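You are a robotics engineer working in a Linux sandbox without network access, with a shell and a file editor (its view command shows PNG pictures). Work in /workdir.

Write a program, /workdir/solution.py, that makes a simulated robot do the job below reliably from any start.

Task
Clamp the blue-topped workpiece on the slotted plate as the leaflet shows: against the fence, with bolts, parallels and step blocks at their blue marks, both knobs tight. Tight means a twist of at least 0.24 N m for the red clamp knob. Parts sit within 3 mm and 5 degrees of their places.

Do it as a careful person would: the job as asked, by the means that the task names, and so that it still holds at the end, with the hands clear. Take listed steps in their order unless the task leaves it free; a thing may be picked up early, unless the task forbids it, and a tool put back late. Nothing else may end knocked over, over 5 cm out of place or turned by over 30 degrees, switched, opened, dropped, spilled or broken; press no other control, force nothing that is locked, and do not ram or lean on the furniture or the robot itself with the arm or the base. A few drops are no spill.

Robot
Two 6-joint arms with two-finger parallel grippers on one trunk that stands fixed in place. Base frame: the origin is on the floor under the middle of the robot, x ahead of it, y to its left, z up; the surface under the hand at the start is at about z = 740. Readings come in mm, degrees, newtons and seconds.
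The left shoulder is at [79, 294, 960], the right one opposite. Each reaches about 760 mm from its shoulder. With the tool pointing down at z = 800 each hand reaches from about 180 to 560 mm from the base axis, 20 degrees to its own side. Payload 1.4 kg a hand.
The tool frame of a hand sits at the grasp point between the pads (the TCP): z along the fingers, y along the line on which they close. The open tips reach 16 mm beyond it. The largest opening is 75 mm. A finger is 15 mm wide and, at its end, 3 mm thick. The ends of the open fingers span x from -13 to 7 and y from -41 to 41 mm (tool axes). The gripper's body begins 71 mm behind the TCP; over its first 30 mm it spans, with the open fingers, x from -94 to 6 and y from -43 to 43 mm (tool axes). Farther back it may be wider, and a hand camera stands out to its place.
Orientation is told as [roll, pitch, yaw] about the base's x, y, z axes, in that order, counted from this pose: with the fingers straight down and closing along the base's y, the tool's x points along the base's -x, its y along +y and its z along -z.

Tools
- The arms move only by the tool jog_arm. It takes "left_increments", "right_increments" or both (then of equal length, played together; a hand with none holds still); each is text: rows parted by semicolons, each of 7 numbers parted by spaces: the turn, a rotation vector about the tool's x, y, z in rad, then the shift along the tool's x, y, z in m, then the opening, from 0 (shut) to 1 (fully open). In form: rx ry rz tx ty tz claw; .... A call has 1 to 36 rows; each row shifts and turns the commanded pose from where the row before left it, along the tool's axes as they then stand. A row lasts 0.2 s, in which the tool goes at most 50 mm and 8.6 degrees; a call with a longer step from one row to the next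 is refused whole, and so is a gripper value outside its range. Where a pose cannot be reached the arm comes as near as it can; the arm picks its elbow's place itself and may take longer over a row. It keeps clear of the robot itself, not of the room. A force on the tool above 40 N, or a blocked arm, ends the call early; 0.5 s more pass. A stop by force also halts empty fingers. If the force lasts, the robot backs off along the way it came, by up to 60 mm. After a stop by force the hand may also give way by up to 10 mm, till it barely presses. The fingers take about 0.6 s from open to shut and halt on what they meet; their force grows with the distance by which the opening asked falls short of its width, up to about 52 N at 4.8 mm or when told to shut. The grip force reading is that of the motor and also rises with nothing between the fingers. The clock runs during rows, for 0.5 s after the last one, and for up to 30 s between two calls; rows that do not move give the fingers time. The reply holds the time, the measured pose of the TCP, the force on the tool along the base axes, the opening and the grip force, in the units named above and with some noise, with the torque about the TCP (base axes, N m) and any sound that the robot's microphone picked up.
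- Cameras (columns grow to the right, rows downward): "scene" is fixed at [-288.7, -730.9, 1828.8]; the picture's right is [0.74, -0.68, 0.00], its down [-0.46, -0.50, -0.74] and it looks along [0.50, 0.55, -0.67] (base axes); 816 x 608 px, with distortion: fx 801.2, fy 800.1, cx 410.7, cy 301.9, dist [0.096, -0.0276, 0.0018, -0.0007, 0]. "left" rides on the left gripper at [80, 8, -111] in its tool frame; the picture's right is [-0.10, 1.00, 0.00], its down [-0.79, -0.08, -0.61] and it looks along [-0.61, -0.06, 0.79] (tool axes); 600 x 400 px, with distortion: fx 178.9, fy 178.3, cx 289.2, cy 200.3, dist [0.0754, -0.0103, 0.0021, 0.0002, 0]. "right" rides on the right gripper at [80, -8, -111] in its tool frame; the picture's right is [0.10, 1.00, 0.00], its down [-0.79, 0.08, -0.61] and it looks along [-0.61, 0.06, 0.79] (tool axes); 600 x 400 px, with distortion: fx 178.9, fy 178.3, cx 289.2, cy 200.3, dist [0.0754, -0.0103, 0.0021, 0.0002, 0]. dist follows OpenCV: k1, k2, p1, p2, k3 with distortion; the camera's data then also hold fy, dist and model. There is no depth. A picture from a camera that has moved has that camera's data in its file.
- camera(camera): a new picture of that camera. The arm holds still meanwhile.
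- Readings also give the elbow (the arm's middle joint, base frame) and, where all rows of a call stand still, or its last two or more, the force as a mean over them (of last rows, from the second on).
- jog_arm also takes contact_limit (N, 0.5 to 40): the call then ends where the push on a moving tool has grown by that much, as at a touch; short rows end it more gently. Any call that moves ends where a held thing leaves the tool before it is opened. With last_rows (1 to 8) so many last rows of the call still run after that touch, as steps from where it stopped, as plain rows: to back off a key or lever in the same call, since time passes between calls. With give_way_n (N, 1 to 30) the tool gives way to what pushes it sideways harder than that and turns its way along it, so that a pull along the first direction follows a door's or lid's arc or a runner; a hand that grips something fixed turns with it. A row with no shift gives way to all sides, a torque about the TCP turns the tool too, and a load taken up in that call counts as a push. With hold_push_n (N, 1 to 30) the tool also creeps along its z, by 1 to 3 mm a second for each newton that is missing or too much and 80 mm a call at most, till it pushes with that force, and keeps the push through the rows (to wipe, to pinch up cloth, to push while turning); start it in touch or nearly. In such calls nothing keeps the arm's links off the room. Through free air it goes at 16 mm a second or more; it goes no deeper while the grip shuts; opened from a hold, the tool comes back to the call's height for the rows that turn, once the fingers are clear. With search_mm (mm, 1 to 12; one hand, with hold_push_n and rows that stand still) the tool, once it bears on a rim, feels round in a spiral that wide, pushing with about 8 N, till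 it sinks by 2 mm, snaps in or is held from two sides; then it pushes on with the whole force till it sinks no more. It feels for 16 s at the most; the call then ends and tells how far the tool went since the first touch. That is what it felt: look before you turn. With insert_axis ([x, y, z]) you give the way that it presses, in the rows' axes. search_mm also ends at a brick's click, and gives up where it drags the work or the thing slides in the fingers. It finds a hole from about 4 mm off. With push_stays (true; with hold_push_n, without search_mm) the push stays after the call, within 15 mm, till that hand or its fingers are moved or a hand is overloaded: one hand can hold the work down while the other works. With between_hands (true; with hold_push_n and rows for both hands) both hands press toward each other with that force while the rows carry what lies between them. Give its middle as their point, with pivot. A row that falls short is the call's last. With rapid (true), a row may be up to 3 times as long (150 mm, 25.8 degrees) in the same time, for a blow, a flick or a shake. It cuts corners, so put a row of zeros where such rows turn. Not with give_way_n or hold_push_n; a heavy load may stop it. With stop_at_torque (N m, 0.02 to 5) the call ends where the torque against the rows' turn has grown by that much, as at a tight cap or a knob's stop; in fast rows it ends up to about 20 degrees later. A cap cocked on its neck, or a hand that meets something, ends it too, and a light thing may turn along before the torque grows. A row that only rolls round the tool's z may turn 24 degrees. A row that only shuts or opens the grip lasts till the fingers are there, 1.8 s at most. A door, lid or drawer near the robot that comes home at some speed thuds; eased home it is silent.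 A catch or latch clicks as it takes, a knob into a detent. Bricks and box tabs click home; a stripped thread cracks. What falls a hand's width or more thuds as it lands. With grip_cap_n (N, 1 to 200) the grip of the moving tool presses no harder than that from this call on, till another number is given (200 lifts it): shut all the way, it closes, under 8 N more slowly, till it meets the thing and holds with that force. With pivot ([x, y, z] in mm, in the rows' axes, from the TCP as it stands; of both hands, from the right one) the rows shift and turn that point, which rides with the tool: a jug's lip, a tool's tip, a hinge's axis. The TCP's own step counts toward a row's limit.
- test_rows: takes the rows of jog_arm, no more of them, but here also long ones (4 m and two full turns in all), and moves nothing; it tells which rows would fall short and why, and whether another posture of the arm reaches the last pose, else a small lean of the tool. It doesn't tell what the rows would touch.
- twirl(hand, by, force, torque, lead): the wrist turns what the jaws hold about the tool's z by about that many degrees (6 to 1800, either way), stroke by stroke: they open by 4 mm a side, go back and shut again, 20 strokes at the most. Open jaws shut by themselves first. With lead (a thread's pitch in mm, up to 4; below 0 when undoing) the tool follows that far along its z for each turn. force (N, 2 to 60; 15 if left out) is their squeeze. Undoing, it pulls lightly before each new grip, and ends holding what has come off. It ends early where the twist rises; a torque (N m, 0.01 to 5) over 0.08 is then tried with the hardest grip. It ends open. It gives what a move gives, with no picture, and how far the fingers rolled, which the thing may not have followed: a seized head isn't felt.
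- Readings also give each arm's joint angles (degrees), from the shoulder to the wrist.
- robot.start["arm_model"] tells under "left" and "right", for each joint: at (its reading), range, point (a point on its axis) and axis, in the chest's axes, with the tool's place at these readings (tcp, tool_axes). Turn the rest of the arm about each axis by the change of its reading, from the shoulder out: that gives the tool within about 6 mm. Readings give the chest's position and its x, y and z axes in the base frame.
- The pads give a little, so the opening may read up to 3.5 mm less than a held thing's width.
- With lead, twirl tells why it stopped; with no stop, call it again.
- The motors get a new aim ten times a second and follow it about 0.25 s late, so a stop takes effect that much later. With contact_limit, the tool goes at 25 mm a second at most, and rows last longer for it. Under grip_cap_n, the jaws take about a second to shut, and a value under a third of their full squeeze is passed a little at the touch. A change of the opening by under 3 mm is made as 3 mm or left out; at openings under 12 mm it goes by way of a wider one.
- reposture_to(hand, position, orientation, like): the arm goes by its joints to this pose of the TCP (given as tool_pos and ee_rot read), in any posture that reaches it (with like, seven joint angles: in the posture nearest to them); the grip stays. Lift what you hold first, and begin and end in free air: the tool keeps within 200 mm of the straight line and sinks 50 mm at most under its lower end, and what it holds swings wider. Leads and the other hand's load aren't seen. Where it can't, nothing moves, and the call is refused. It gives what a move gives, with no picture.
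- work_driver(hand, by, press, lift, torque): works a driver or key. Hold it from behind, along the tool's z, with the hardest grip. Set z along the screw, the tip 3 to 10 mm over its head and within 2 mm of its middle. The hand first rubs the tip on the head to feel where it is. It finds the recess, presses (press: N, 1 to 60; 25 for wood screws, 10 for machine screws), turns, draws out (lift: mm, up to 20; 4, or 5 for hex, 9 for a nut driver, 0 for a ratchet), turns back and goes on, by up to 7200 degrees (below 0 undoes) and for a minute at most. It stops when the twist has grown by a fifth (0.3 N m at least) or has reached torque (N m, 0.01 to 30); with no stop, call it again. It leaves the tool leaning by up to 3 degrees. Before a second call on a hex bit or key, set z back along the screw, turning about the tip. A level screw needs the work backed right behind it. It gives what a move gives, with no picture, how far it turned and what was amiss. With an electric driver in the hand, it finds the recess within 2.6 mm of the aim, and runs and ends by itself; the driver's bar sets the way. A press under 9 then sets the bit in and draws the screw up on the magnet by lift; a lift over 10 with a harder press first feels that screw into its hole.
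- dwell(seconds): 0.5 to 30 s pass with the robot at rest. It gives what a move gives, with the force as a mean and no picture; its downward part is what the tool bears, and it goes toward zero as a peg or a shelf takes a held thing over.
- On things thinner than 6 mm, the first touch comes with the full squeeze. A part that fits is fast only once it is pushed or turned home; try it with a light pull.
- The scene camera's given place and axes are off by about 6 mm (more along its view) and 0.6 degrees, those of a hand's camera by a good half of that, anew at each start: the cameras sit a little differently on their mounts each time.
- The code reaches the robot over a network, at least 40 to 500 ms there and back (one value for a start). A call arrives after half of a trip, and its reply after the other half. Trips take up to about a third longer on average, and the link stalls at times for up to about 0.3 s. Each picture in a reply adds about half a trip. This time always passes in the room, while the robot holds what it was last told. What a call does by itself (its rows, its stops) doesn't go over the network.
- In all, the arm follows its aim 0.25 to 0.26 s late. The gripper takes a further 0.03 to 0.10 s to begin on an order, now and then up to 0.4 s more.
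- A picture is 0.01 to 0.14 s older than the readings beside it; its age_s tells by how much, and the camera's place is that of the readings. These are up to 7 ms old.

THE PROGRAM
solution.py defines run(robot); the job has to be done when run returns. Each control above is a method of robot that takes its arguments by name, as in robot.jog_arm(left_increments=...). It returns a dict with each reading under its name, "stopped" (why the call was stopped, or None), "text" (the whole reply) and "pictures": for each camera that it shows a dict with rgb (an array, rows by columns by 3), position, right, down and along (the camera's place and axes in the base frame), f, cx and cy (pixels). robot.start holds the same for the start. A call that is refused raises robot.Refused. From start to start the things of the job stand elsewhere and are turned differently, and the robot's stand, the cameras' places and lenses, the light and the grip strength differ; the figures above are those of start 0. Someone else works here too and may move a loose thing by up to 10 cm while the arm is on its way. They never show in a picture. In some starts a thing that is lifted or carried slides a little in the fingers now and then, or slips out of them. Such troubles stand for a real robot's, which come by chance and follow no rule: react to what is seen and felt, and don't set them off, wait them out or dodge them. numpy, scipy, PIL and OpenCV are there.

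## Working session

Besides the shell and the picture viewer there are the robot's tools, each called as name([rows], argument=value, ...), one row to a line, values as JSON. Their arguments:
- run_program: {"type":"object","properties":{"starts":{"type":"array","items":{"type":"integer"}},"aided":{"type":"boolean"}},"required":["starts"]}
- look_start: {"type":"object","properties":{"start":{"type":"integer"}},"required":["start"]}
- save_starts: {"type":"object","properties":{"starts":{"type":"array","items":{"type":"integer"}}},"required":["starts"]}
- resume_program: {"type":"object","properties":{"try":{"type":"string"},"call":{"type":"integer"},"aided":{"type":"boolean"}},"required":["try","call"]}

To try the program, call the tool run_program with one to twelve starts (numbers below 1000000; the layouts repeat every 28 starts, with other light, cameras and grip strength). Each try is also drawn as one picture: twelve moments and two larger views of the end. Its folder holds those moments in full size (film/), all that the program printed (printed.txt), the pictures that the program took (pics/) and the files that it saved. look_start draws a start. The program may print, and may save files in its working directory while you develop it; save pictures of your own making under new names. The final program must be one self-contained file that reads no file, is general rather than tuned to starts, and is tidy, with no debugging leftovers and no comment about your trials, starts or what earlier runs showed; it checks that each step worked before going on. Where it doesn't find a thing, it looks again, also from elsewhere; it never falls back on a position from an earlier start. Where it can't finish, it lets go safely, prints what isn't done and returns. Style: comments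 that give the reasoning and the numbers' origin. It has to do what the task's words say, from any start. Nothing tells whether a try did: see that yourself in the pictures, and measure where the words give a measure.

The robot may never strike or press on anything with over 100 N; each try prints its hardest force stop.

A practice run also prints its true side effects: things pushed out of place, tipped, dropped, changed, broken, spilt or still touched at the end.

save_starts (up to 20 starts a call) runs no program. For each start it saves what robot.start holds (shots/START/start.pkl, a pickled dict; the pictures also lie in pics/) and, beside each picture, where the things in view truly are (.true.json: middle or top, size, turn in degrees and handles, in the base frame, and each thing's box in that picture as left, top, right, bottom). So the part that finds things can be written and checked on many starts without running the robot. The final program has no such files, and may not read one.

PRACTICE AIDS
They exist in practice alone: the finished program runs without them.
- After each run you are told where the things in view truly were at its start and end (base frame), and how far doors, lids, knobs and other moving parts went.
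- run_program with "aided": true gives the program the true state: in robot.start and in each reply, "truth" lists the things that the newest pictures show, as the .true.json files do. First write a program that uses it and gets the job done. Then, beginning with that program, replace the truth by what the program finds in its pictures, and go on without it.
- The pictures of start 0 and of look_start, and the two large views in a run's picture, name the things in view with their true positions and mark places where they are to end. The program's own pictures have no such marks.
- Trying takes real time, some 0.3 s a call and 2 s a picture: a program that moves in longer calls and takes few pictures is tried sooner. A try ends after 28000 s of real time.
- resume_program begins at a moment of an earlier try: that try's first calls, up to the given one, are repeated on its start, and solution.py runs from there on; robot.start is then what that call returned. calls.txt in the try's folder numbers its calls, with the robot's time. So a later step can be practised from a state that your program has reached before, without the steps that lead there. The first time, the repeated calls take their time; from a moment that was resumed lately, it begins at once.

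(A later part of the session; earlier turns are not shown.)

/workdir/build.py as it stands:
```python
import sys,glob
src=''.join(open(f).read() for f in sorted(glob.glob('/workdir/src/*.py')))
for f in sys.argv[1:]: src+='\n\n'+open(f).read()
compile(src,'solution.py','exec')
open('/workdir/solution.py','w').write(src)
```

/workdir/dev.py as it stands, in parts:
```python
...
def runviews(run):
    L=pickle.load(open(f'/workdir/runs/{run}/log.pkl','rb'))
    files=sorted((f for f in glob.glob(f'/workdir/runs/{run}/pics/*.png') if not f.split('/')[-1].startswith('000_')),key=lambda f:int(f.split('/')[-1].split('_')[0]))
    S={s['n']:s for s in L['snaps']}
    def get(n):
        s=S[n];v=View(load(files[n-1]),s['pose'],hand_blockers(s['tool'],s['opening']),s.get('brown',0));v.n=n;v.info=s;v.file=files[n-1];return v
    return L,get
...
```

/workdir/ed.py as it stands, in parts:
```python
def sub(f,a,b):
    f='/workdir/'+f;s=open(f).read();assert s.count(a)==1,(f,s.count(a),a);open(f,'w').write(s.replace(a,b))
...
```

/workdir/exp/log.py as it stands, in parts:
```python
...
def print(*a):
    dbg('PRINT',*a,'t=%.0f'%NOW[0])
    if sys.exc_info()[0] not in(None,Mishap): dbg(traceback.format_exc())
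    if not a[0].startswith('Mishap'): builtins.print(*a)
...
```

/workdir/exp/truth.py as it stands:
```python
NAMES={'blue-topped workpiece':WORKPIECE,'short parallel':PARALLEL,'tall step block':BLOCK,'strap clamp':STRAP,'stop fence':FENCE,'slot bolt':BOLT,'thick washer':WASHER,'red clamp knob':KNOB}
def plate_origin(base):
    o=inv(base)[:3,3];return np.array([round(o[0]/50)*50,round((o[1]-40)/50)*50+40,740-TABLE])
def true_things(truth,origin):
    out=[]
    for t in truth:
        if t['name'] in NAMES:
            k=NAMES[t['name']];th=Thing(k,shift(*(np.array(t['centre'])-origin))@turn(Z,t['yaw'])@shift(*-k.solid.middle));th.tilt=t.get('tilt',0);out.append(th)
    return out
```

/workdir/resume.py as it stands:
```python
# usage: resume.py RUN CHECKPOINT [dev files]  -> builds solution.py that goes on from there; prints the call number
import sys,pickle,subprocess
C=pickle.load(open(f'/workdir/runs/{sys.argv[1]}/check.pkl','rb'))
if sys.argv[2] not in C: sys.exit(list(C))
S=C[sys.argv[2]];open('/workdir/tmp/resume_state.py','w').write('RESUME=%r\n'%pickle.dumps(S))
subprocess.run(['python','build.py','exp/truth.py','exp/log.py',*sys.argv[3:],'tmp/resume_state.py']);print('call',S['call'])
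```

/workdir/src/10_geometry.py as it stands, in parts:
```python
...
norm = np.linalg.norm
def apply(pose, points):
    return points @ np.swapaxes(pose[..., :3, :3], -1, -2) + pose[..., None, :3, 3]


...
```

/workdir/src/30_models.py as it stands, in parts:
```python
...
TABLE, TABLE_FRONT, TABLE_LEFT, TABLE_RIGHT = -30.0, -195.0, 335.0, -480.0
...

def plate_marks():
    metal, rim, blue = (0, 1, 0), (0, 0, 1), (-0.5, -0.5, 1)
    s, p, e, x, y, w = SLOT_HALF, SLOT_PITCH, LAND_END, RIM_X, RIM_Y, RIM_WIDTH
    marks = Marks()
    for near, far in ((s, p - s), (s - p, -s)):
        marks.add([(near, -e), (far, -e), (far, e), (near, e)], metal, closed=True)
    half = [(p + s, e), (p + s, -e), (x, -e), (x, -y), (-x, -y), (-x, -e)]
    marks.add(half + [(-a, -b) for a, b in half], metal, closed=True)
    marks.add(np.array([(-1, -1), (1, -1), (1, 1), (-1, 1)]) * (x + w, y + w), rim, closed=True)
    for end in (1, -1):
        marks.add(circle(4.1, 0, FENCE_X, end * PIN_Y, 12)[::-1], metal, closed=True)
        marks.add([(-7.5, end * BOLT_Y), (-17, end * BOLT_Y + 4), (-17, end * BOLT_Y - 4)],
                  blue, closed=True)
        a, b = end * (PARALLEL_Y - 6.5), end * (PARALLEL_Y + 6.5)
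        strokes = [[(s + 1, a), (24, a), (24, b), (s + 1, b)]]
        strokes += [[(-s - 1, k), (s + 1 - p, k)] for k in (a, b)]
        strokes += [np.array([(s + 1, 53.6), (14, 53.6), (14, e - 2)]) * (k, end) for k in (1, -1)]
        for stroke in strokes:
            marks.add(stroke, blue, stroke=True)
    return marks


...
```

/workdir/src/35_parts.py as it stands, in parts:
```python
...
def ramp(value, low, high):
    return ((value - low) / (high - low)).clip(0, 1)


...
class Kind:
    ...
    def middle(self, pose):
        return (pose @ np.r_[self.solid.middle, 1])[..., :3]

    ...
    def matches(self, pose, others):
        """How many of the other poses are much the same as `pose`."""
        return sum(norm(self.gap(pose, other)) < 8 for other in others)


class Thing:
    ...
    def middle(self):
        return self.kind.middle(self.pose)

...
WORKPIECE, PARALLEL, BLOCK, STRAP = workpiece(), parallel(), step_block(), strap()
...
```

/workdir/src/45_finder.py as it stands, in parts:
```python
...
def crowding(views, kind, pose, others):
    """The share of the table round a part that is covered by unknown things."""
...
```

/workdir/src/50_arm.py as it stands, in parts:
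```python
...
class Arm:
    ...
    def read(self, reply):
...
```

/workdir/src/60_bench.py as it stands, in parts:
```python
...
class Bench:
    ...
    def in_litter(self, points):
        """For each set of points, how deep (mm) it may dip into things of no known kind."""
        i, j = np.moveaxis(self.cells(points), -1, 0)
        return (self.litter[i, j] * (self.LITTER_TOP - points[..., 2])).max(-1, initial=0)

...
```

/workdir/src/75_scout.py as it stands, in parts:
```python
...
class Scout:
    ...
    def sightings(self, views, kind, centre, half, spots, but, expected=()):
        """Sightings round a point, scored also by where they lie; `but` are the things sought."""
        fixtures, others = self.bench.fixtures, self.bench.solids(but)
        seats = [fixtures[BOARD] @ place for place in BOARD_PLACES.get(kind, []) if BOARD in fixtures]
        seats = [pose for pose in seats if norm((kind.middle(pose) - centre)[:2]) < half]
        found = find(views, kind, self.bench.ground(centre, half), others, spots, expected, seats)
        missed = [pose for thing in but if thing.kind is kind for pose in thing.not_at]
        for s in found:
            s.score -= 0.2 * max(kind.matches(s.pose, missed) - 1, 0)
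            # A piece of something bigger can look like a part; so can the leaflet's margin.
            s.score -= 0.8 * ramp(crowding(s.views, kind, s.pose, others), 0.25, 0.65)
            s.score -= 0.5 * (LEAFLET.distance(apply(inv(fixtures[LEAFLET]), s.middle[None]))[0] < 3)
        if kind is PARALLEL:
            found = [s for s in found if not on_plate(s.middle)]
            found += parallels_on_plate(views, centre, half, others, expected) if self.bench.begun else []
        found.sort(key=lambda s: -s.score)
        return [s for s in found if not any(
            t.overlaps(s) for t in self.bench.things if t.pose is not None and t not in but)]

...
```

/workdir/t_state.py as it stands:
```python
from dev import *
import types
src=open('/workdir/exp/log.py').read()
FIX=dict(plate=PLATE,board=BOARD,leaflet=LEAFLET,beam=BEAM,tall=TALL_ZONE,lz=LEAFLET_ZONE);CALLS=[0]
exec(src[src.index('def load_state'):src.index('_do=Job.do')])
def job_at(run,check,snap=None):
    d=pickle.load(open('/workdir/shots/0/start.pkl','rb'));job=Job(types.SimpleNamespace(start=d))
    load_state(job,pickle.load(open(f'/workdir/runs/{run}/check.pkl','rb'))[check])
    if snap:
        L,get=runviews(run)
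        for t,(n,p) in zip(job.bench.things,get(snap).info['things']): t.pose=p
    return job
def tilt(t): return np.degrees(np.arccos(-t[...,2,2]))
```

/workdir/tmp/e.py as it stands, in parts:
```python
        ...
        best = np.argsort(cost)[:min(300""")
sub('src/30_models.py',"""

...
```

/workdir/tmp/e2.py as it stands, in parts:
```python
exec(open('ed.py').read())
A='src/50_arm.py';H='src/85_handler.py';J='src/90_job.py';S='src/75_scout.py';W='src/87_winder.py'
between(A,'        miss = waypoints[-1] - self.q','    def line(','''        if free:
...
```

View /workdir/tmp/t.png

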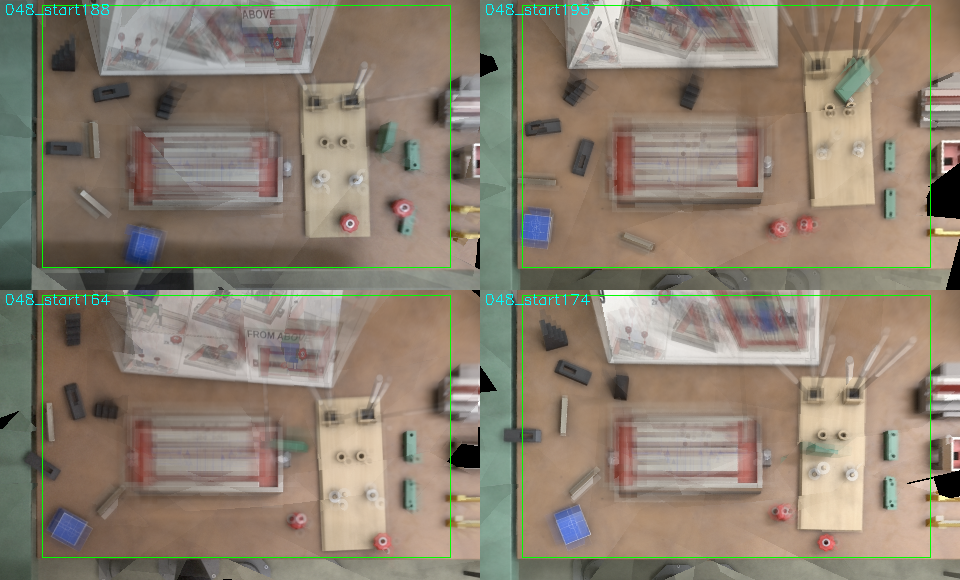

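```bash
cd /workdir && export OMP_NUM_THREADS=1 && python - <<'E'
from ed import *
sub('src/30_models.py','''def plate_marks():''','''def on_table(point):
    """Whether a part can have its middle there; TABLE_LEFT is 10 mm short of the edge."""
    return point[X] > TABLE_FRONT + 4 and TABLE_RIGHT + 4 < point[Y] < TABLE_LEFT + 10


def plate_marks():''')
sub('src/75_scout.py','''        missed = [pose for thing in but if thing.kind is kind for pose in thing.not_at]
        for s in found:
            s.score -= 0.2 * max(kind.matches(s.pose, missed) - 1, 0)
            # A piece of something bigger can look like a part; so can the leaflet's margin.
            s.score -= 0.8 * ramp(crowding(s.views, kind, s.pose, others), 0.25, 0.65)
''','''        found = [s for s in found if on_table(s.middle)]
        missed = [pose for thing in but if thing.kind is kind for pose in thing.not_at]
        for s in found:
            s.score -= 0.2 * max(kind.matches(s.pose, missed) - 1, 0)
            # A piece of something bigger can look like a part; so can the leaflet's margin. But on
            # table that the survey found bare, what lies round a pale part is mostly its shadow.
            bare = self.bench.begun and not self.bench.in_litter(apply(s.pose, kind.skin))
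            weight = 0.3 if bare and kind.paint is not black else 0.8
            s.score -= weight * ramp(crowding(s.views, kind, s.pose, others), 0.25, 0.65)
''')
E
python - <<'E'
from t_state import *
job=job_at('048_start188','parallel-1',88) 
L,get=runviews('048_start188')
th=[t for t in job.bench.things if t.kind is PARALLEL]
t=min(th,key=lambda t:norm(t.middle-[-160,266,-22]))
for ns in ([88,89],[121,122],[156,157],[189,190],[224,225]):
    views=[get(n) for n in ns]
    S=job.scout.sightings(views,PARALLEL,t.middle,35,2,[t],[t.pose])
    print(ns,[(s.middle.round(),round(s.score,2)) for s in S])
for ns in ([72,73,74],[108,109,110],[143,144,145],[176,177,178]):
    views=[get(n) for n in ns]
    S=job.scout.sightings(views,PARALLEL,np.array([-65,234,-22]),150,11,[t])
    print(ns,[(s.middle.round(),round(s.score,2)) for s in S[:4]])
E
python resume.py 048_start188 parallel-1
```

```text
[88, 89] [(array([-159.,  265.,  -23.]), np.float64(0.95))]
[121, 122] [(array([-159.,  264.,  -23.]), np.float64(1.17)), (array([-138.,  278.,  -26.]), np.float64(0.29))]
[156, 157] [(array([-159.,  265.,  -22.]), np.float64(0.88)), (array([-142.,  282.,  -22.]), np.float64(0.75))]
[189, 190] [(array([-159.,  265.,  -22.]), np.float64(0.88)), (array([-146.,  277.,  -22.]), np.float64(0.72)), (array([-135.,  289.,  -22.]), np.float64(0.64))]
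[224, 225] [(array([-159.,  265.,  -23.]), np.float64(0.83)), (array([-146.,  277.,  -23.]), np.float64(0.64))]
[72, 73, 74] [(array([-152.,  274.,  -23.]), np.float64(0.64)), (array([-187.,  318.,  -23.]), np.float64(0.36)), (array([-187.,   68.,  -23.]), np.float64(0.33)), (array([-8., 73.,  8.]), np.float64(0.18))]
[108, 109, 110] [(array([-159.,  266.,  -22.]), np.float64(0.68)), (array([-54.,  77.,   8.]), np.float64(0.27)), (array([-6., 74.,  8.]), np.float64(0.17)), (array([-62.,  82.,   8.]), np.float64(0.16))]
[143, 144, 145] [(array([-159.,  266.,  -22.]), np.float64(0.7)), (array([-147.,  278.,  -22.]), np.float64(0.65)), (array([-50.,  71.,   8.]), np.float64(0.19)), (array([-58.,  76.,   8.]), np.float64(0.15))]
[176, 177, 178] [(array([-159.,  266.,  -22.]), np.float64(0.7)), (array([-147.,  278.,  -22.]), np.float64(0.66)), (array([-54.,  75.,   8.]), np.float64(0.14)), (array([-55.,  83.,   8.]), np.float64(0.07))]
call 234
```

```bash
cd /workdir && sed -i 's/weight = 0.3 if bare/weight = 0.2 if bare/' src/75_scout.py && python resume.py 048_start188 parallel-1 && cat resume.py
```

```text
call 234
# usage: resume.py RUN CHECKPOINT [dev files]  -> builds solution.py that goes on from there; prints the call number
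import sys,pickle,subprocess
C=pickle.load(open(f'/workdir/runs/{sys.argv[1]}/check.pkl','rb'))
if sys.argv[2] not in C: sys.exit(list(C))
S=C[sys.argv[2]];open('/workdir/tmp/resume_state.py','w').write('RESUME=%r\n'%pickle.dumps(S))
subprocess.run(['python','build.py','exp/truth.py','exp/log.py',*sys.argv[3:],'tmp/resume_state.py']);print('call',S['call'])
```

resume_program(try="048_start188", call=234, aided=true)

```text
start 188: the program ran to its end; ended at 2175 s after 1230 calls; force stops 0; side effects: none; picture: runs/049_start188/film.png
truly, at the start (base frame, mm): stop fence middle [406.0, -446.0, 759.0], turned -12.0 degrees; blue-topped workpiece middle [204.0, 15.0, 750.0], turned 166.0 degrees; slot bolt middle [477.0, -322.0, 787.0], turned -89.0 degrees; short parallel middle [285.0, 124.0, 748.0], turned 140.0 degrees; tall step block middle [473.0, -20.0, 762.0], turned -17.0 degrees; strap clamp middle [390.0, 182.0, 745.0], turned -92.0 degrees; thick washer middle [327.0, -326.0, 759.0], turned -89.0 degrees; slot bolt middle [479.0, -390.0, 787.0], turned -89.0 degrees; short parallel middle [406.0, 124.0, 748.0], turned 93.0 degrees; tall step block middle [557.0, 180.0, 762.0], turned -92.0 degrees; strap clamp middle [500.0, 87.0, 745.0], turned -79.0 degrees; thick washer middle [329.0, -394.0, 759.0], turned -89.0 degrees; red clamp knob middle [251.0, -380.0, 758.0], turned 138.0 degrees; red clamp knob middle [277.0, -479.0, 752.0], turned -94.0 degrees; clamping kit board middle [368.0, -359.0, 752.0], turned -89.0 degrees; bearing cap middle [253.0, -495.0, 746.0], turned -11.0 degrees
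truly, at the end (base frame, mm): stop fence middle [382.0, -110.0, 779.0], turned 90.0 degrees; blue-topped workpiece middle [350.0, -111.0, 796.0], turned -90.0 degrees; slot bolt middle [350.0, -68.0, 796.0], turned -95.0 degrees; short parallel middle [338.0, -130.0, 778.0], turned 89.0 degrees; tall step block middle [350.0, -189.0, 792.0], turned -89.0 degrees; strap clamp middle [350.0, -56.0, 811.0], turned 90.0 degrees; thick washer middle [349.0, -152.0, 818.0], turned 63.0 degrees; slot bolt middle [350.0, -153.0, 796.0], turned -95.0 degrees; short parallel middle [338.0, -90.0, 778.0], turned 91.0 degrees; tall step block middle [350.0, -32.0, 792.0], turned 90.0 degrees; strap clamp middle [349.0, -165.0, 811.0], turned -91.0 degrees; thick washer middle [350.0, -67.0, 818.0], turned 66.0 degrees; red clamp knob middle [350.0, -153.0, 830.0], turned 148.0 degrees; red clamp knob middle [350.0, -68.0, 830.0], turned -89.0 degrees; bearing cap middle [252.0, -493.0, 746.0], turned -23.0 degrees; knurled bowl nut middle [235.0, 565.0, 755.0], turned 0.0 degrees
The workpiece is clamped.
```

```bash
cd /workdir && cat src/90_job.py && cat build.py && cat src/87_winder.py
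```

```text
# ---------------------------------------------------------------- the job

def lengthwise(x, y, z, end=1):
    """A pose on the plate with the part's x along the slots, pointing to the plate's `end`."""
    return shift(x, y, z) @ turn(Z, 90 * end)


def nearest(poses, pose):
    return poses[norm(untwist(inv(pose) @ poses), axis=1).argmin()]


class Job:
    """The leaflet's steps. Heights follow from the parts' sizes, places from the blue marks."""

    # For each attempt at a step, in mm; the task allows 3, and measuring errs by up to 0.5.
    SLACKS = (1.8, 1.8, 2.0, 2.0, 2.2, 2.2, 2.4, 2.4, 2.6, 2.6)
    # A washer will follow its bolt. A block is aimed 0.7 mm outward, to leave its strap room.
    EXTRA_SLACK = {WASHER: 1.5, BLOCK: -0.4}
    HELD_DOWN_BY = {PARALLEL: WORKPIECE, WORKPIECE: STRAP, BLOCK: STRAP}  # till then they lie loose
    # The workpiece with the fence behind it, as one thing to be pinched.
    PAIR = Kind("workpiece", WORKPIECE.solid, None, None, turns(1), [],
                [Pinch(shift(y=-7), 64, (-9, 9, 2, 12))])

    def __init__(self, robot):
        self.rig = Rig(robot)
        self.bench, self.scout = self.rig.bench, Scout(self.rig)
        self.handler = Handler(self.rig, self.scout)
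        self.placed = {}  # (kind, end of the plate) -> thing

    def fetch(self, thing, pose, **wishes):
        """Take a thing up for a pose; returns the arm and the pose's equal that suits the grasp."""
        kind = thing.kind
        move = self.handler.fetch(thing, lambda: Stop(self.rig, kind, pose @ kind.symmetry,
                                                      self.bench.relief([thing]), **wishes))
        return move.arm, move.end

    def take_in_place(self, thing, goal, **wishes):
        """Grip a part that has only to be shifted; returns the same as `fetch`."""
        kind = thing.kind
        stop = Stop(self.rig, kind, thing.pose @ kind.symmetry, self.bench.relief([thing]),
                    [shift(*kind.middle(goal) - thing.middle)], **wishes)
        move = Move(stop, stop).feasible()
        self.handler.grasp(thing, move)
        return move.arm, nearest(goal @ kind.symmetry, move.start)

    def stand(self, thing, goal):
        """Stand a part on the plate or on the parallels, coming down well clear of the fence."""
        if thing.nearly_placed():
            arm, pose = self.take_in_place(thing, goal, tilt=30)
        else:
            arm, pose = self.fetch(thing, goal, tilt=30)
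            self.handler.carry(arm, shift(-4) @ pose)
            arm.line(shift(-4, 0, 9) @ pose @ inv(arm.hold), 5)
        self.handler.put(arm, pose)
        self.handler.release(arm, pose)

    def enter_slot(self, thing, goal):
        """Stand a bolt in the end pocket and work its head under the slot's lips."""
        handler, way = self.handler, -LAND_END - 11 - goal[Y, 3]
        arm, pose = self.fetch(thing, goal, tilt=30, closing=Y,
                               moves=[shift(y=y) for y in np.linspace(way - 5, 0, 5)[:-1]])
        mouth = shift(y=way) @ pose
        handler.carry(arm, shift(y=-5) @ mouth)
        handler.push(arm, shift(0, -5, 6) @ mouth)
        # The head has only 0.6 mm of play to each side, but pressed against the land's end it
        # snaps in as it is drawn past. It trails the soft arm by some 5 mm.
        for aside in (8, -11, 13, -13):
            handler.touch_down(arm, shift(y=-1.8) @ mouth, 0.5)
            sweep = ((0, 7), (-aside, 7), (aside, 7), (-aside / 2, 7), (0, 10), (0, 15))
            tools = np.array([shift(x, y, -0.7) @ mouth @ inv(arm.hold) for x, y in sweep])
            arm.follow(arm.joints(tools), 2, free=False)
            if (arm.tool @ arm.hold - mouth)[Y, 3] > 4.5:
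                return arm, pose
            handler.push(arm, shift(y=-9) @ mouth)
        raise arm.fail("a bolt would not enter the slot")

    def slide_in(self, thing, goal):
        """Bring a bolt to its mark. Gripped, it would tilt the soft wrist and wedge in the slot,
        so one open finger, leaning back, pushes it along with its very tip."""
        handler = self.handler
        if in_slot(BOLT, thing.pose):
            self.scout.review([thing], 4)
            arm, pose = self.take_in_place(thing, goal, closing=Y)
        else:
            arm, pose = self.enter_slot(thing, goal)
        tool = pose @ inv(arm.hold)
        tool = raised(tool, 3 - (tool[Z] @ HAND_OUTLINE[:2].T).min())
        way = (arm.tool - tool)[Y, 3]
        ahead = -np.sign(way) * 6  # at this opening the bolt trails the hand's middle by 6 mm
        arm.grip(20)
        arm.load, thing.pose = None, shift(y=way) @ pose
        leaning = about(goal[:3, 3] * [1, 1, 0], turn(X, 0.8 * ahead)) @ tool
        for y in np.linspace(way, ahead, int(abs(way) / 15) + 2):
            arm.line(shift(y=y) @ leaning, 5)
            lag = arm.miss(shift(y=y) @ leaning, handler.PAD_MIDDLE)[Y]
            thing.pose = shift(y=y - lag - ahead) @ pose
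            if abs(lag) > 10:
                raise Mishap("a bolt sticks in the slot")
        arm.line(tool, 4)
        self.rig.snap(arm)
        arm.settle(tool, [1.5, 0.5, 2, 1, 1.5, 2], handler.PAD_MIDDLE)
        for opening in (6, 20):  # closing centres it
            arm.grip(opening)
        handler.lift(arm)
        thing.pose = pose
        handler.track(thing, arm, 1.5, 0.15)

    def plug_in(self, thing, goal):
        """Set the fence's pins into their holes."""
        arm, pose = self.fetch(thing, goal, tilt=30)
        self.handler.insert(arm, raised(pose, 10), 10)
        self.handler.lower(arm, pose)
        self.handler.release(arm, pose)

    def seat(self, thing, goal):
        """Stand the workpiece just short of the fence, then pinch the two together."""
        handler = self.handler
        self.stand(thing, shift(-1.8) @ goal)
        thing.pose = nearest(thing.pose @ WORKPIECE.symmetry, goal)
        stop = Stop(self.rig, self.PAIR, goal[None], self.bench.relief([thing]))
        move = Move(stop, stop).feasible()
        handler.straddle(thing, move)
        handler.close(thing, move)
        thing.pose = shift(y=thing.pose[Y, 3]) @ goal
        move.arm.grip(MAX_OPENING)
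        handler.lift(move.arm)
        handler.track(thing, move.arm, 1.5, 0.15)

    def bolt_tip(self, goal):
        bolt = self.placed[BOLT, np.sign(goal[Y, 3])]
        self.scout.review([bolt])
        return apply(bolt.pose, np.array([[0, 0, 78]]))[0]

    def lay_strap(self, thing, goal):
        """Lower a strap over its bolt, well clear of the block's top step, then back onto the
        step below."""
        handler, tip, end = self.handler, self.bolt_tip(goal), np.sign(goal[Y, 3])
        # Its heel keeps 2 mm off the top step, which begins 13.5 mm beyond the block's middle.
        excess = end * (goal[Y, 3] - self.placed[BLOCK, end].middle[Y]) + 35 + 2 - 13.5
        goal = shift(y=-end * np.clip(excess, 0, 1)) @ goal
        if thing.nearly_placed():
            arm, pose = self.take_in_place(thing, goal, tilt=25)
        else:
            arm, pose = self.fetch(thing, goal, tilt=25)
            inward = shift(tip[X], -3 * end) @ pose
            handler.insert(arm, raised(inward, tip[Z] - goal[Z, 3]), 12)
            handler.lower(arm, raised(inward, 7))
        handler.put(arm, shift(tip[X] / 2) @ pose)
        handler.release(arm, pose)

    def lay_washer(self, thing, goal):
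        """Lower a washer over its bolt and let it drop the last bit, for the fingers' sake."""
        handler, tip = self.handler, self.bolt_tip(goal)
        arm, pose = self.fetch(thing, shift(*tip[:2], goal[Z, 3] + 4), tilt=25)
        handler.insert(arm, raised(pose, tip[Z] - goal[Z, 3] - 4), 11)
        handler.release(arm, raised(pose, -4))

    def screw_on(self, knob, goal):
        """Set a knob on its bolt, down which it slides by 8 mm to the thread, and wind it tight."""
        handler = self.handler
        if knob.near_goal() and knob.pose[Z, Z] > 0.9:
            self.scout.review([knob], height=1.5)
        else:
            arm, pose = self.fetch(knob, shift(*self.bolt_tip(goal)), tilt=20)
            handler.insert(arm, pose, 8)
            handler.let_go(arm, raised(pose, -8))
            handler.track(knob, arm, 0.8, 0.5)
        # If it has been tightened off its mark, two turns back set the bolt free again.
        Winder(handler, knob, goal).tighten(back=720 * (knob.pose[Z, 3] < goal[Z, 3] + 1))

    def steps(self):
        for end in (1, -1):
            yield BOLT, end, lengthwise(0, end * BOLT_Y, SLOT_FLOOR), self.slide_in
        yield FENCE, 0, lengthwise(FENCE_X, 0, -10), self.plug_in
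        for end in (-1, 1):
            yield PARALLEL, end, lengthwise(-12.2, end * PARALLEL_Y, 0), self.stand
        yield WORKPIECE, 0, lengthwise(0, 0, 16), self.seat
        for end in (-1, 1):
            yield BLOCK, end, lengthwise(0, end * 78.2, 0, end), self.stand
        for end in (-1, 1):
            yield STRAP, end, lengthwise(0, end * 55, 36, end), self.lay_strap
        for end in (-1, 1):
            yield WASHER, end, shift(*self.placed[BOLT, end].pose[:2, 3], 46), self.lay_washer
        for end in (-1, 1):
            yield KNOB, end, shift(0, end * BOLT_Y, 50), self.screw_on

    def is_done(self, thing, slack):
        """After a mishap: look for a thing that was left on the plate; it may have fallen, or
        have come to rest in its place anyway."""
        if thing.near_goal() or in_slot(thing.kind, thing.pose):
            self.scout.locate(thing)
        # The workpiece and the knobs take more than placing.
        return thing.kind not in (WORKPIECE, KNOB) and thing.near_goal() and thing.error() < slack

    def disturbed(self):
        """Strike off the placed parts that lay loose and have been moved; returns whether any have."""
        before = len(self.placed)
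        for key, thing in list(self.placed.items()):
            covers = [t for t in self.bench.things if t.kind is self.HELD_DOWN_BY.get(thing.kind)]
            if covers and not any(t.near_goal() and norm(t.middle - thing.middle) < 70 for t in covers):
                if not self.scout.still_there(thing):
                    print(f"Mishap: a {thing.kind.name} is no longer in its place.")
                    del self.placed[key]
        return len(self.placed) < before

    def do(self, kind, end, goal, skill):
        """Carry out one step, and again after a mishap, each time with a little more slack. It is
        broken off if an earlier step turns out to be undone."""
        free = [t for t in self.bench.things if t.kind is kind and t not in self.placed.values()]
        thing = min(free, key=lambda t: np.inf if t.pose is None else norm(t.middle - goal[:3, 3]))
        upset, thing.goal = thing.goal is not None, goal
        for slack in np.add(self.SLACKS, self.EXTRA_SLACK.get(kind, 0)):
            try:
                if upset:
                    self.handler.recover()
                if not (upset and self.is_done(thing, slack)):
                    skill(thing, goal)
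                shows = kind is KNOB or self.scout.review([thing])
                if self.disturbed():
                    return
                if not shows:
                    raise Mishap(f"a {kind.name} does not show in its place")
                if thing.error() > slack:
                    raise Mishap(f"a {kind.name} is {thing.error():.1f} mm off its place")
                self.placed[kind, end] = thing
                return
            except Mishap as mishap:
                print(f"Mishap: {mishap}.")
                upset = True
        raise Mishap(f"a {kind.name} could not be put in its place")

    def build(self):
        """Always do the first step that is not done; of 14, a few may come round again."""
        for _ in range(24):
            due = next((step for step in self.steps() if step[:2] not in self.placed), None)
            if due is None:
                return
            self.do(*due)

    def inspect(self):
        """Measure the clamp once more, since tightening may have shifted something."""
        for side in (-1, 1):
            self.scout.review([thing for (kind, end), thing in self.placed.items()
                               if end * side >= 0 and kind in (WORKPIECE, BLOCK, STRAP, KNOB)])

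    def report(self):
        # Bolts and washers are hidden by now; they are where their knobs are.
        faults = [f"{thing.kind.name} not placed" for thing in self.bench.things
                  if thing not in self.placed.values()]
        faults += [f"{thing.kind.name} {thing.error():.1f} mm off" for thing in self.placed.values()
                   if thing.kind not in (BOLT, WASHER) and thing.error() > 3]
        print("Not done: " + ", ".join(faults) + "." if faults else "The workpiece is clamped.")

    def run(self):
        try:
            self.scout.survey()
            self.build()
            self.inspect()
        except Exception as trouble:  # whatever ends the job, the hands must still let go
            print(f"Stopping: {trouble}.")
        self.handler.withdraw()
        self.report()


def run(robot):
    Job(robot).run()
import sys,glob
src=''.join(open(f).read() for f in sorted(glob.glob('/workdir/src/*.py')))
for f in sys.argv[1:]: src+='\n\n'+open(f).read()
compile(src,'solution.py','exec')
open('/workdir/solution.py','w').write(src)


# ---------------------------------------------------------------- winding a knob tight

class Winder:
    """Turns a knob stroke by stroke about the place where it has to end.

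    The tool's z lies beside the wrist's axis and is read some degrees wrong, so the strokes are
    made with the whole, calibrated arm. A grip that closes along the slot also draws the loose
    bolt back to its mark.
    """

    # In N m over the free-running reading. The first is half as much again as is asked for; a
    # weak grip slips on the lobes before that, and then a lasting twist of the second will do.
    TIGHT, FIRM = 0.37, 0.28
    OPENING = 48.0  # the lobes span 32 mm
    PITCH = 1.25
    MOST_TURNS = 12  # five take up the play; many more mean that something is wrong

    def __init__(self, handler, knob, goal):
        self.handler, self.knob, self.axis = handler, knob, goal[:3, 3]
        seated = raised(goal, 1.5) @ turn(Z, heading_of(knob.pose))
        relief, options = handler.bench.relief([knob]), []
        for stroke in (180, 135, 90, 45):  # the lobes repeat every 45 degrees
            moves = [about(self.axis, turn(Z, -angle)) for angle in range(45, stroke + 1, 45)]
            for closing, toll in ((Y, 0), (None, 1.5)):
                stop = Stop(handler.rig, KNOB, seated @ KNOB.symmetry, relief, moves, 15, toll, closing)
                move = Move(stop, stop)
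                options.append((move.cost + 300 / stroke, stroke, move))
        _, self.stroke, self.move = min(options, key=lambda option: option[0])
        self.arm, self.home = self.move.feasible().arm, self.move.start @ inv(self.move.hold)
        self.idle = {}  # for each angle of the stroke the least torque: the arm's own friction
        # Friction leads the hand astray by up to 4 mm, and the loose bolt with it, but much the
        # same way in each stroke. So each stroke corrects the next.
        self.marks = np.arange(0, self.stroke + 1, 22.5)
        self.corrections = np.zeros((3, len(self.marks)))
        self.step, self.firm_steps = 22.5, 0

    def tool(self, angle):
        return about(self.axis, turn(Z, -angle)) @ self.home

    def swing(self, start, end, free=False, corrected=False):
        angles = np.linspace(start, end, int(np.ceil(abs(end - start) / 7.5)) + 1)[1:]
        tools = self.tool(angles)
        tools[:, :3, 3] += corrected * np.array([np.interp(angles, self.marks, row)
                                                 for row in self.corrections]).T
        self.arm.follow(self.arm.joints(tools), 40, free)

    def twist_felt(self, angle):
        torque = self.arm.reply[self.arm.name + "_wrist_torque"][Z]
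        mark = np.ceil(angle / 45)
        self.idle[mark] = min(self.idle.get(mark, 0.15), max(torque, 0.06))
        return torque - self.idle[mark]

    def wind(self):
        """One stroke; returns whether the knob is tight."""
        angle = 0
        while angle < self.stroke:
            step = min(self.step, self.stroke - angle)
            self.swing(angle, angle + step, corrected=True)
            angle += step
            felt = self.twist_felt(angle)
            self.firm_steps += felt > self.FIRM
            if felt > self.TIGHT or self.firm_steps > 9:
                return True
            if felt > 0.2:  # it grows by about 0.15 N m in 45 degrees
                self.step = 15
            miss = self.arm.miss(self.tool(angle), Handler.PAD_MIDDLE)[:3]
            self.corrections[:, self.marks == angle] += 0.5 * miss[:, None]
            self.corrections = self.corrections.clip(-4, 4)
        return False

    def let_go(self, turned):
        knob, arm = self.knob, self.arm
        height = max(knob.pose[Z, 3] - self.PITCH * turned / 360, self.axis[Z])
        knob.pose = shift(*self.axis[:2], height) @ turn(Z, heading_of(arm.tool @ self.move.hold))
        arm.relax()
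        arm.grip(self.OPENING)

    def tighten(self, back):
        """Wind the knob tight, after undoing it by `back` degrees."""
        handler, arm, knob = self.handler, self.arm, self.knob
        handler.straddle(knob, self.move)
        for _ in range(back // self.stroke):
            self.swing(0, self.stroke, free=True)
            handler.close(knob, self.move)
            self.swing(self.stroke, 0)
            self.let_go(-self.stroke)
        for _ in range(self.MOST_TURNS * 360 // self.stroke):
            arm.settle(self.home, [0.9, 0.7, 2, 1.5, 1.5, 3], handler.PAD_MIDDLE)
            handler.close(knob, self.move)
            tight = self.wind()
            self.let_go(self.stroke)
            if tight:
                break
            self.swing(self.stroke, 0, free=True)
            arm.synchronise()
            handler.rig.snap(arm)
        else:
            raise Mishap("a knob does not get tight")
        handler.lift(arm)
        handler.scout.review([knob], height=1.5)
```

```bash
cd /workdir && python - <<'E'
s=open('src/10_geometry.py').read()
doc='''"""Clamp the blue-topped workpiece on the slotted plate, step by step as the leaflet shows.

The arms are soft and their readings some degrees off, so everything is measured against the
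plate: each picture of a hand's camera that shows it also refines that arm's calibration. Parts
are found by their colour and measured by laying the edges of a model on the pictures. Each is
seen just before it is gripped, while it is held and after it is let go; a step that goes wrong
raises a Mishap, the hands are emptied safely, and the step is tried again.
"""

'''
if not s.startswith('"""'): open('src/10_geometry.py','w').write(doc+s)
E
python build.py exp/truth.py exp/log.py
```

```text
(no output)
```

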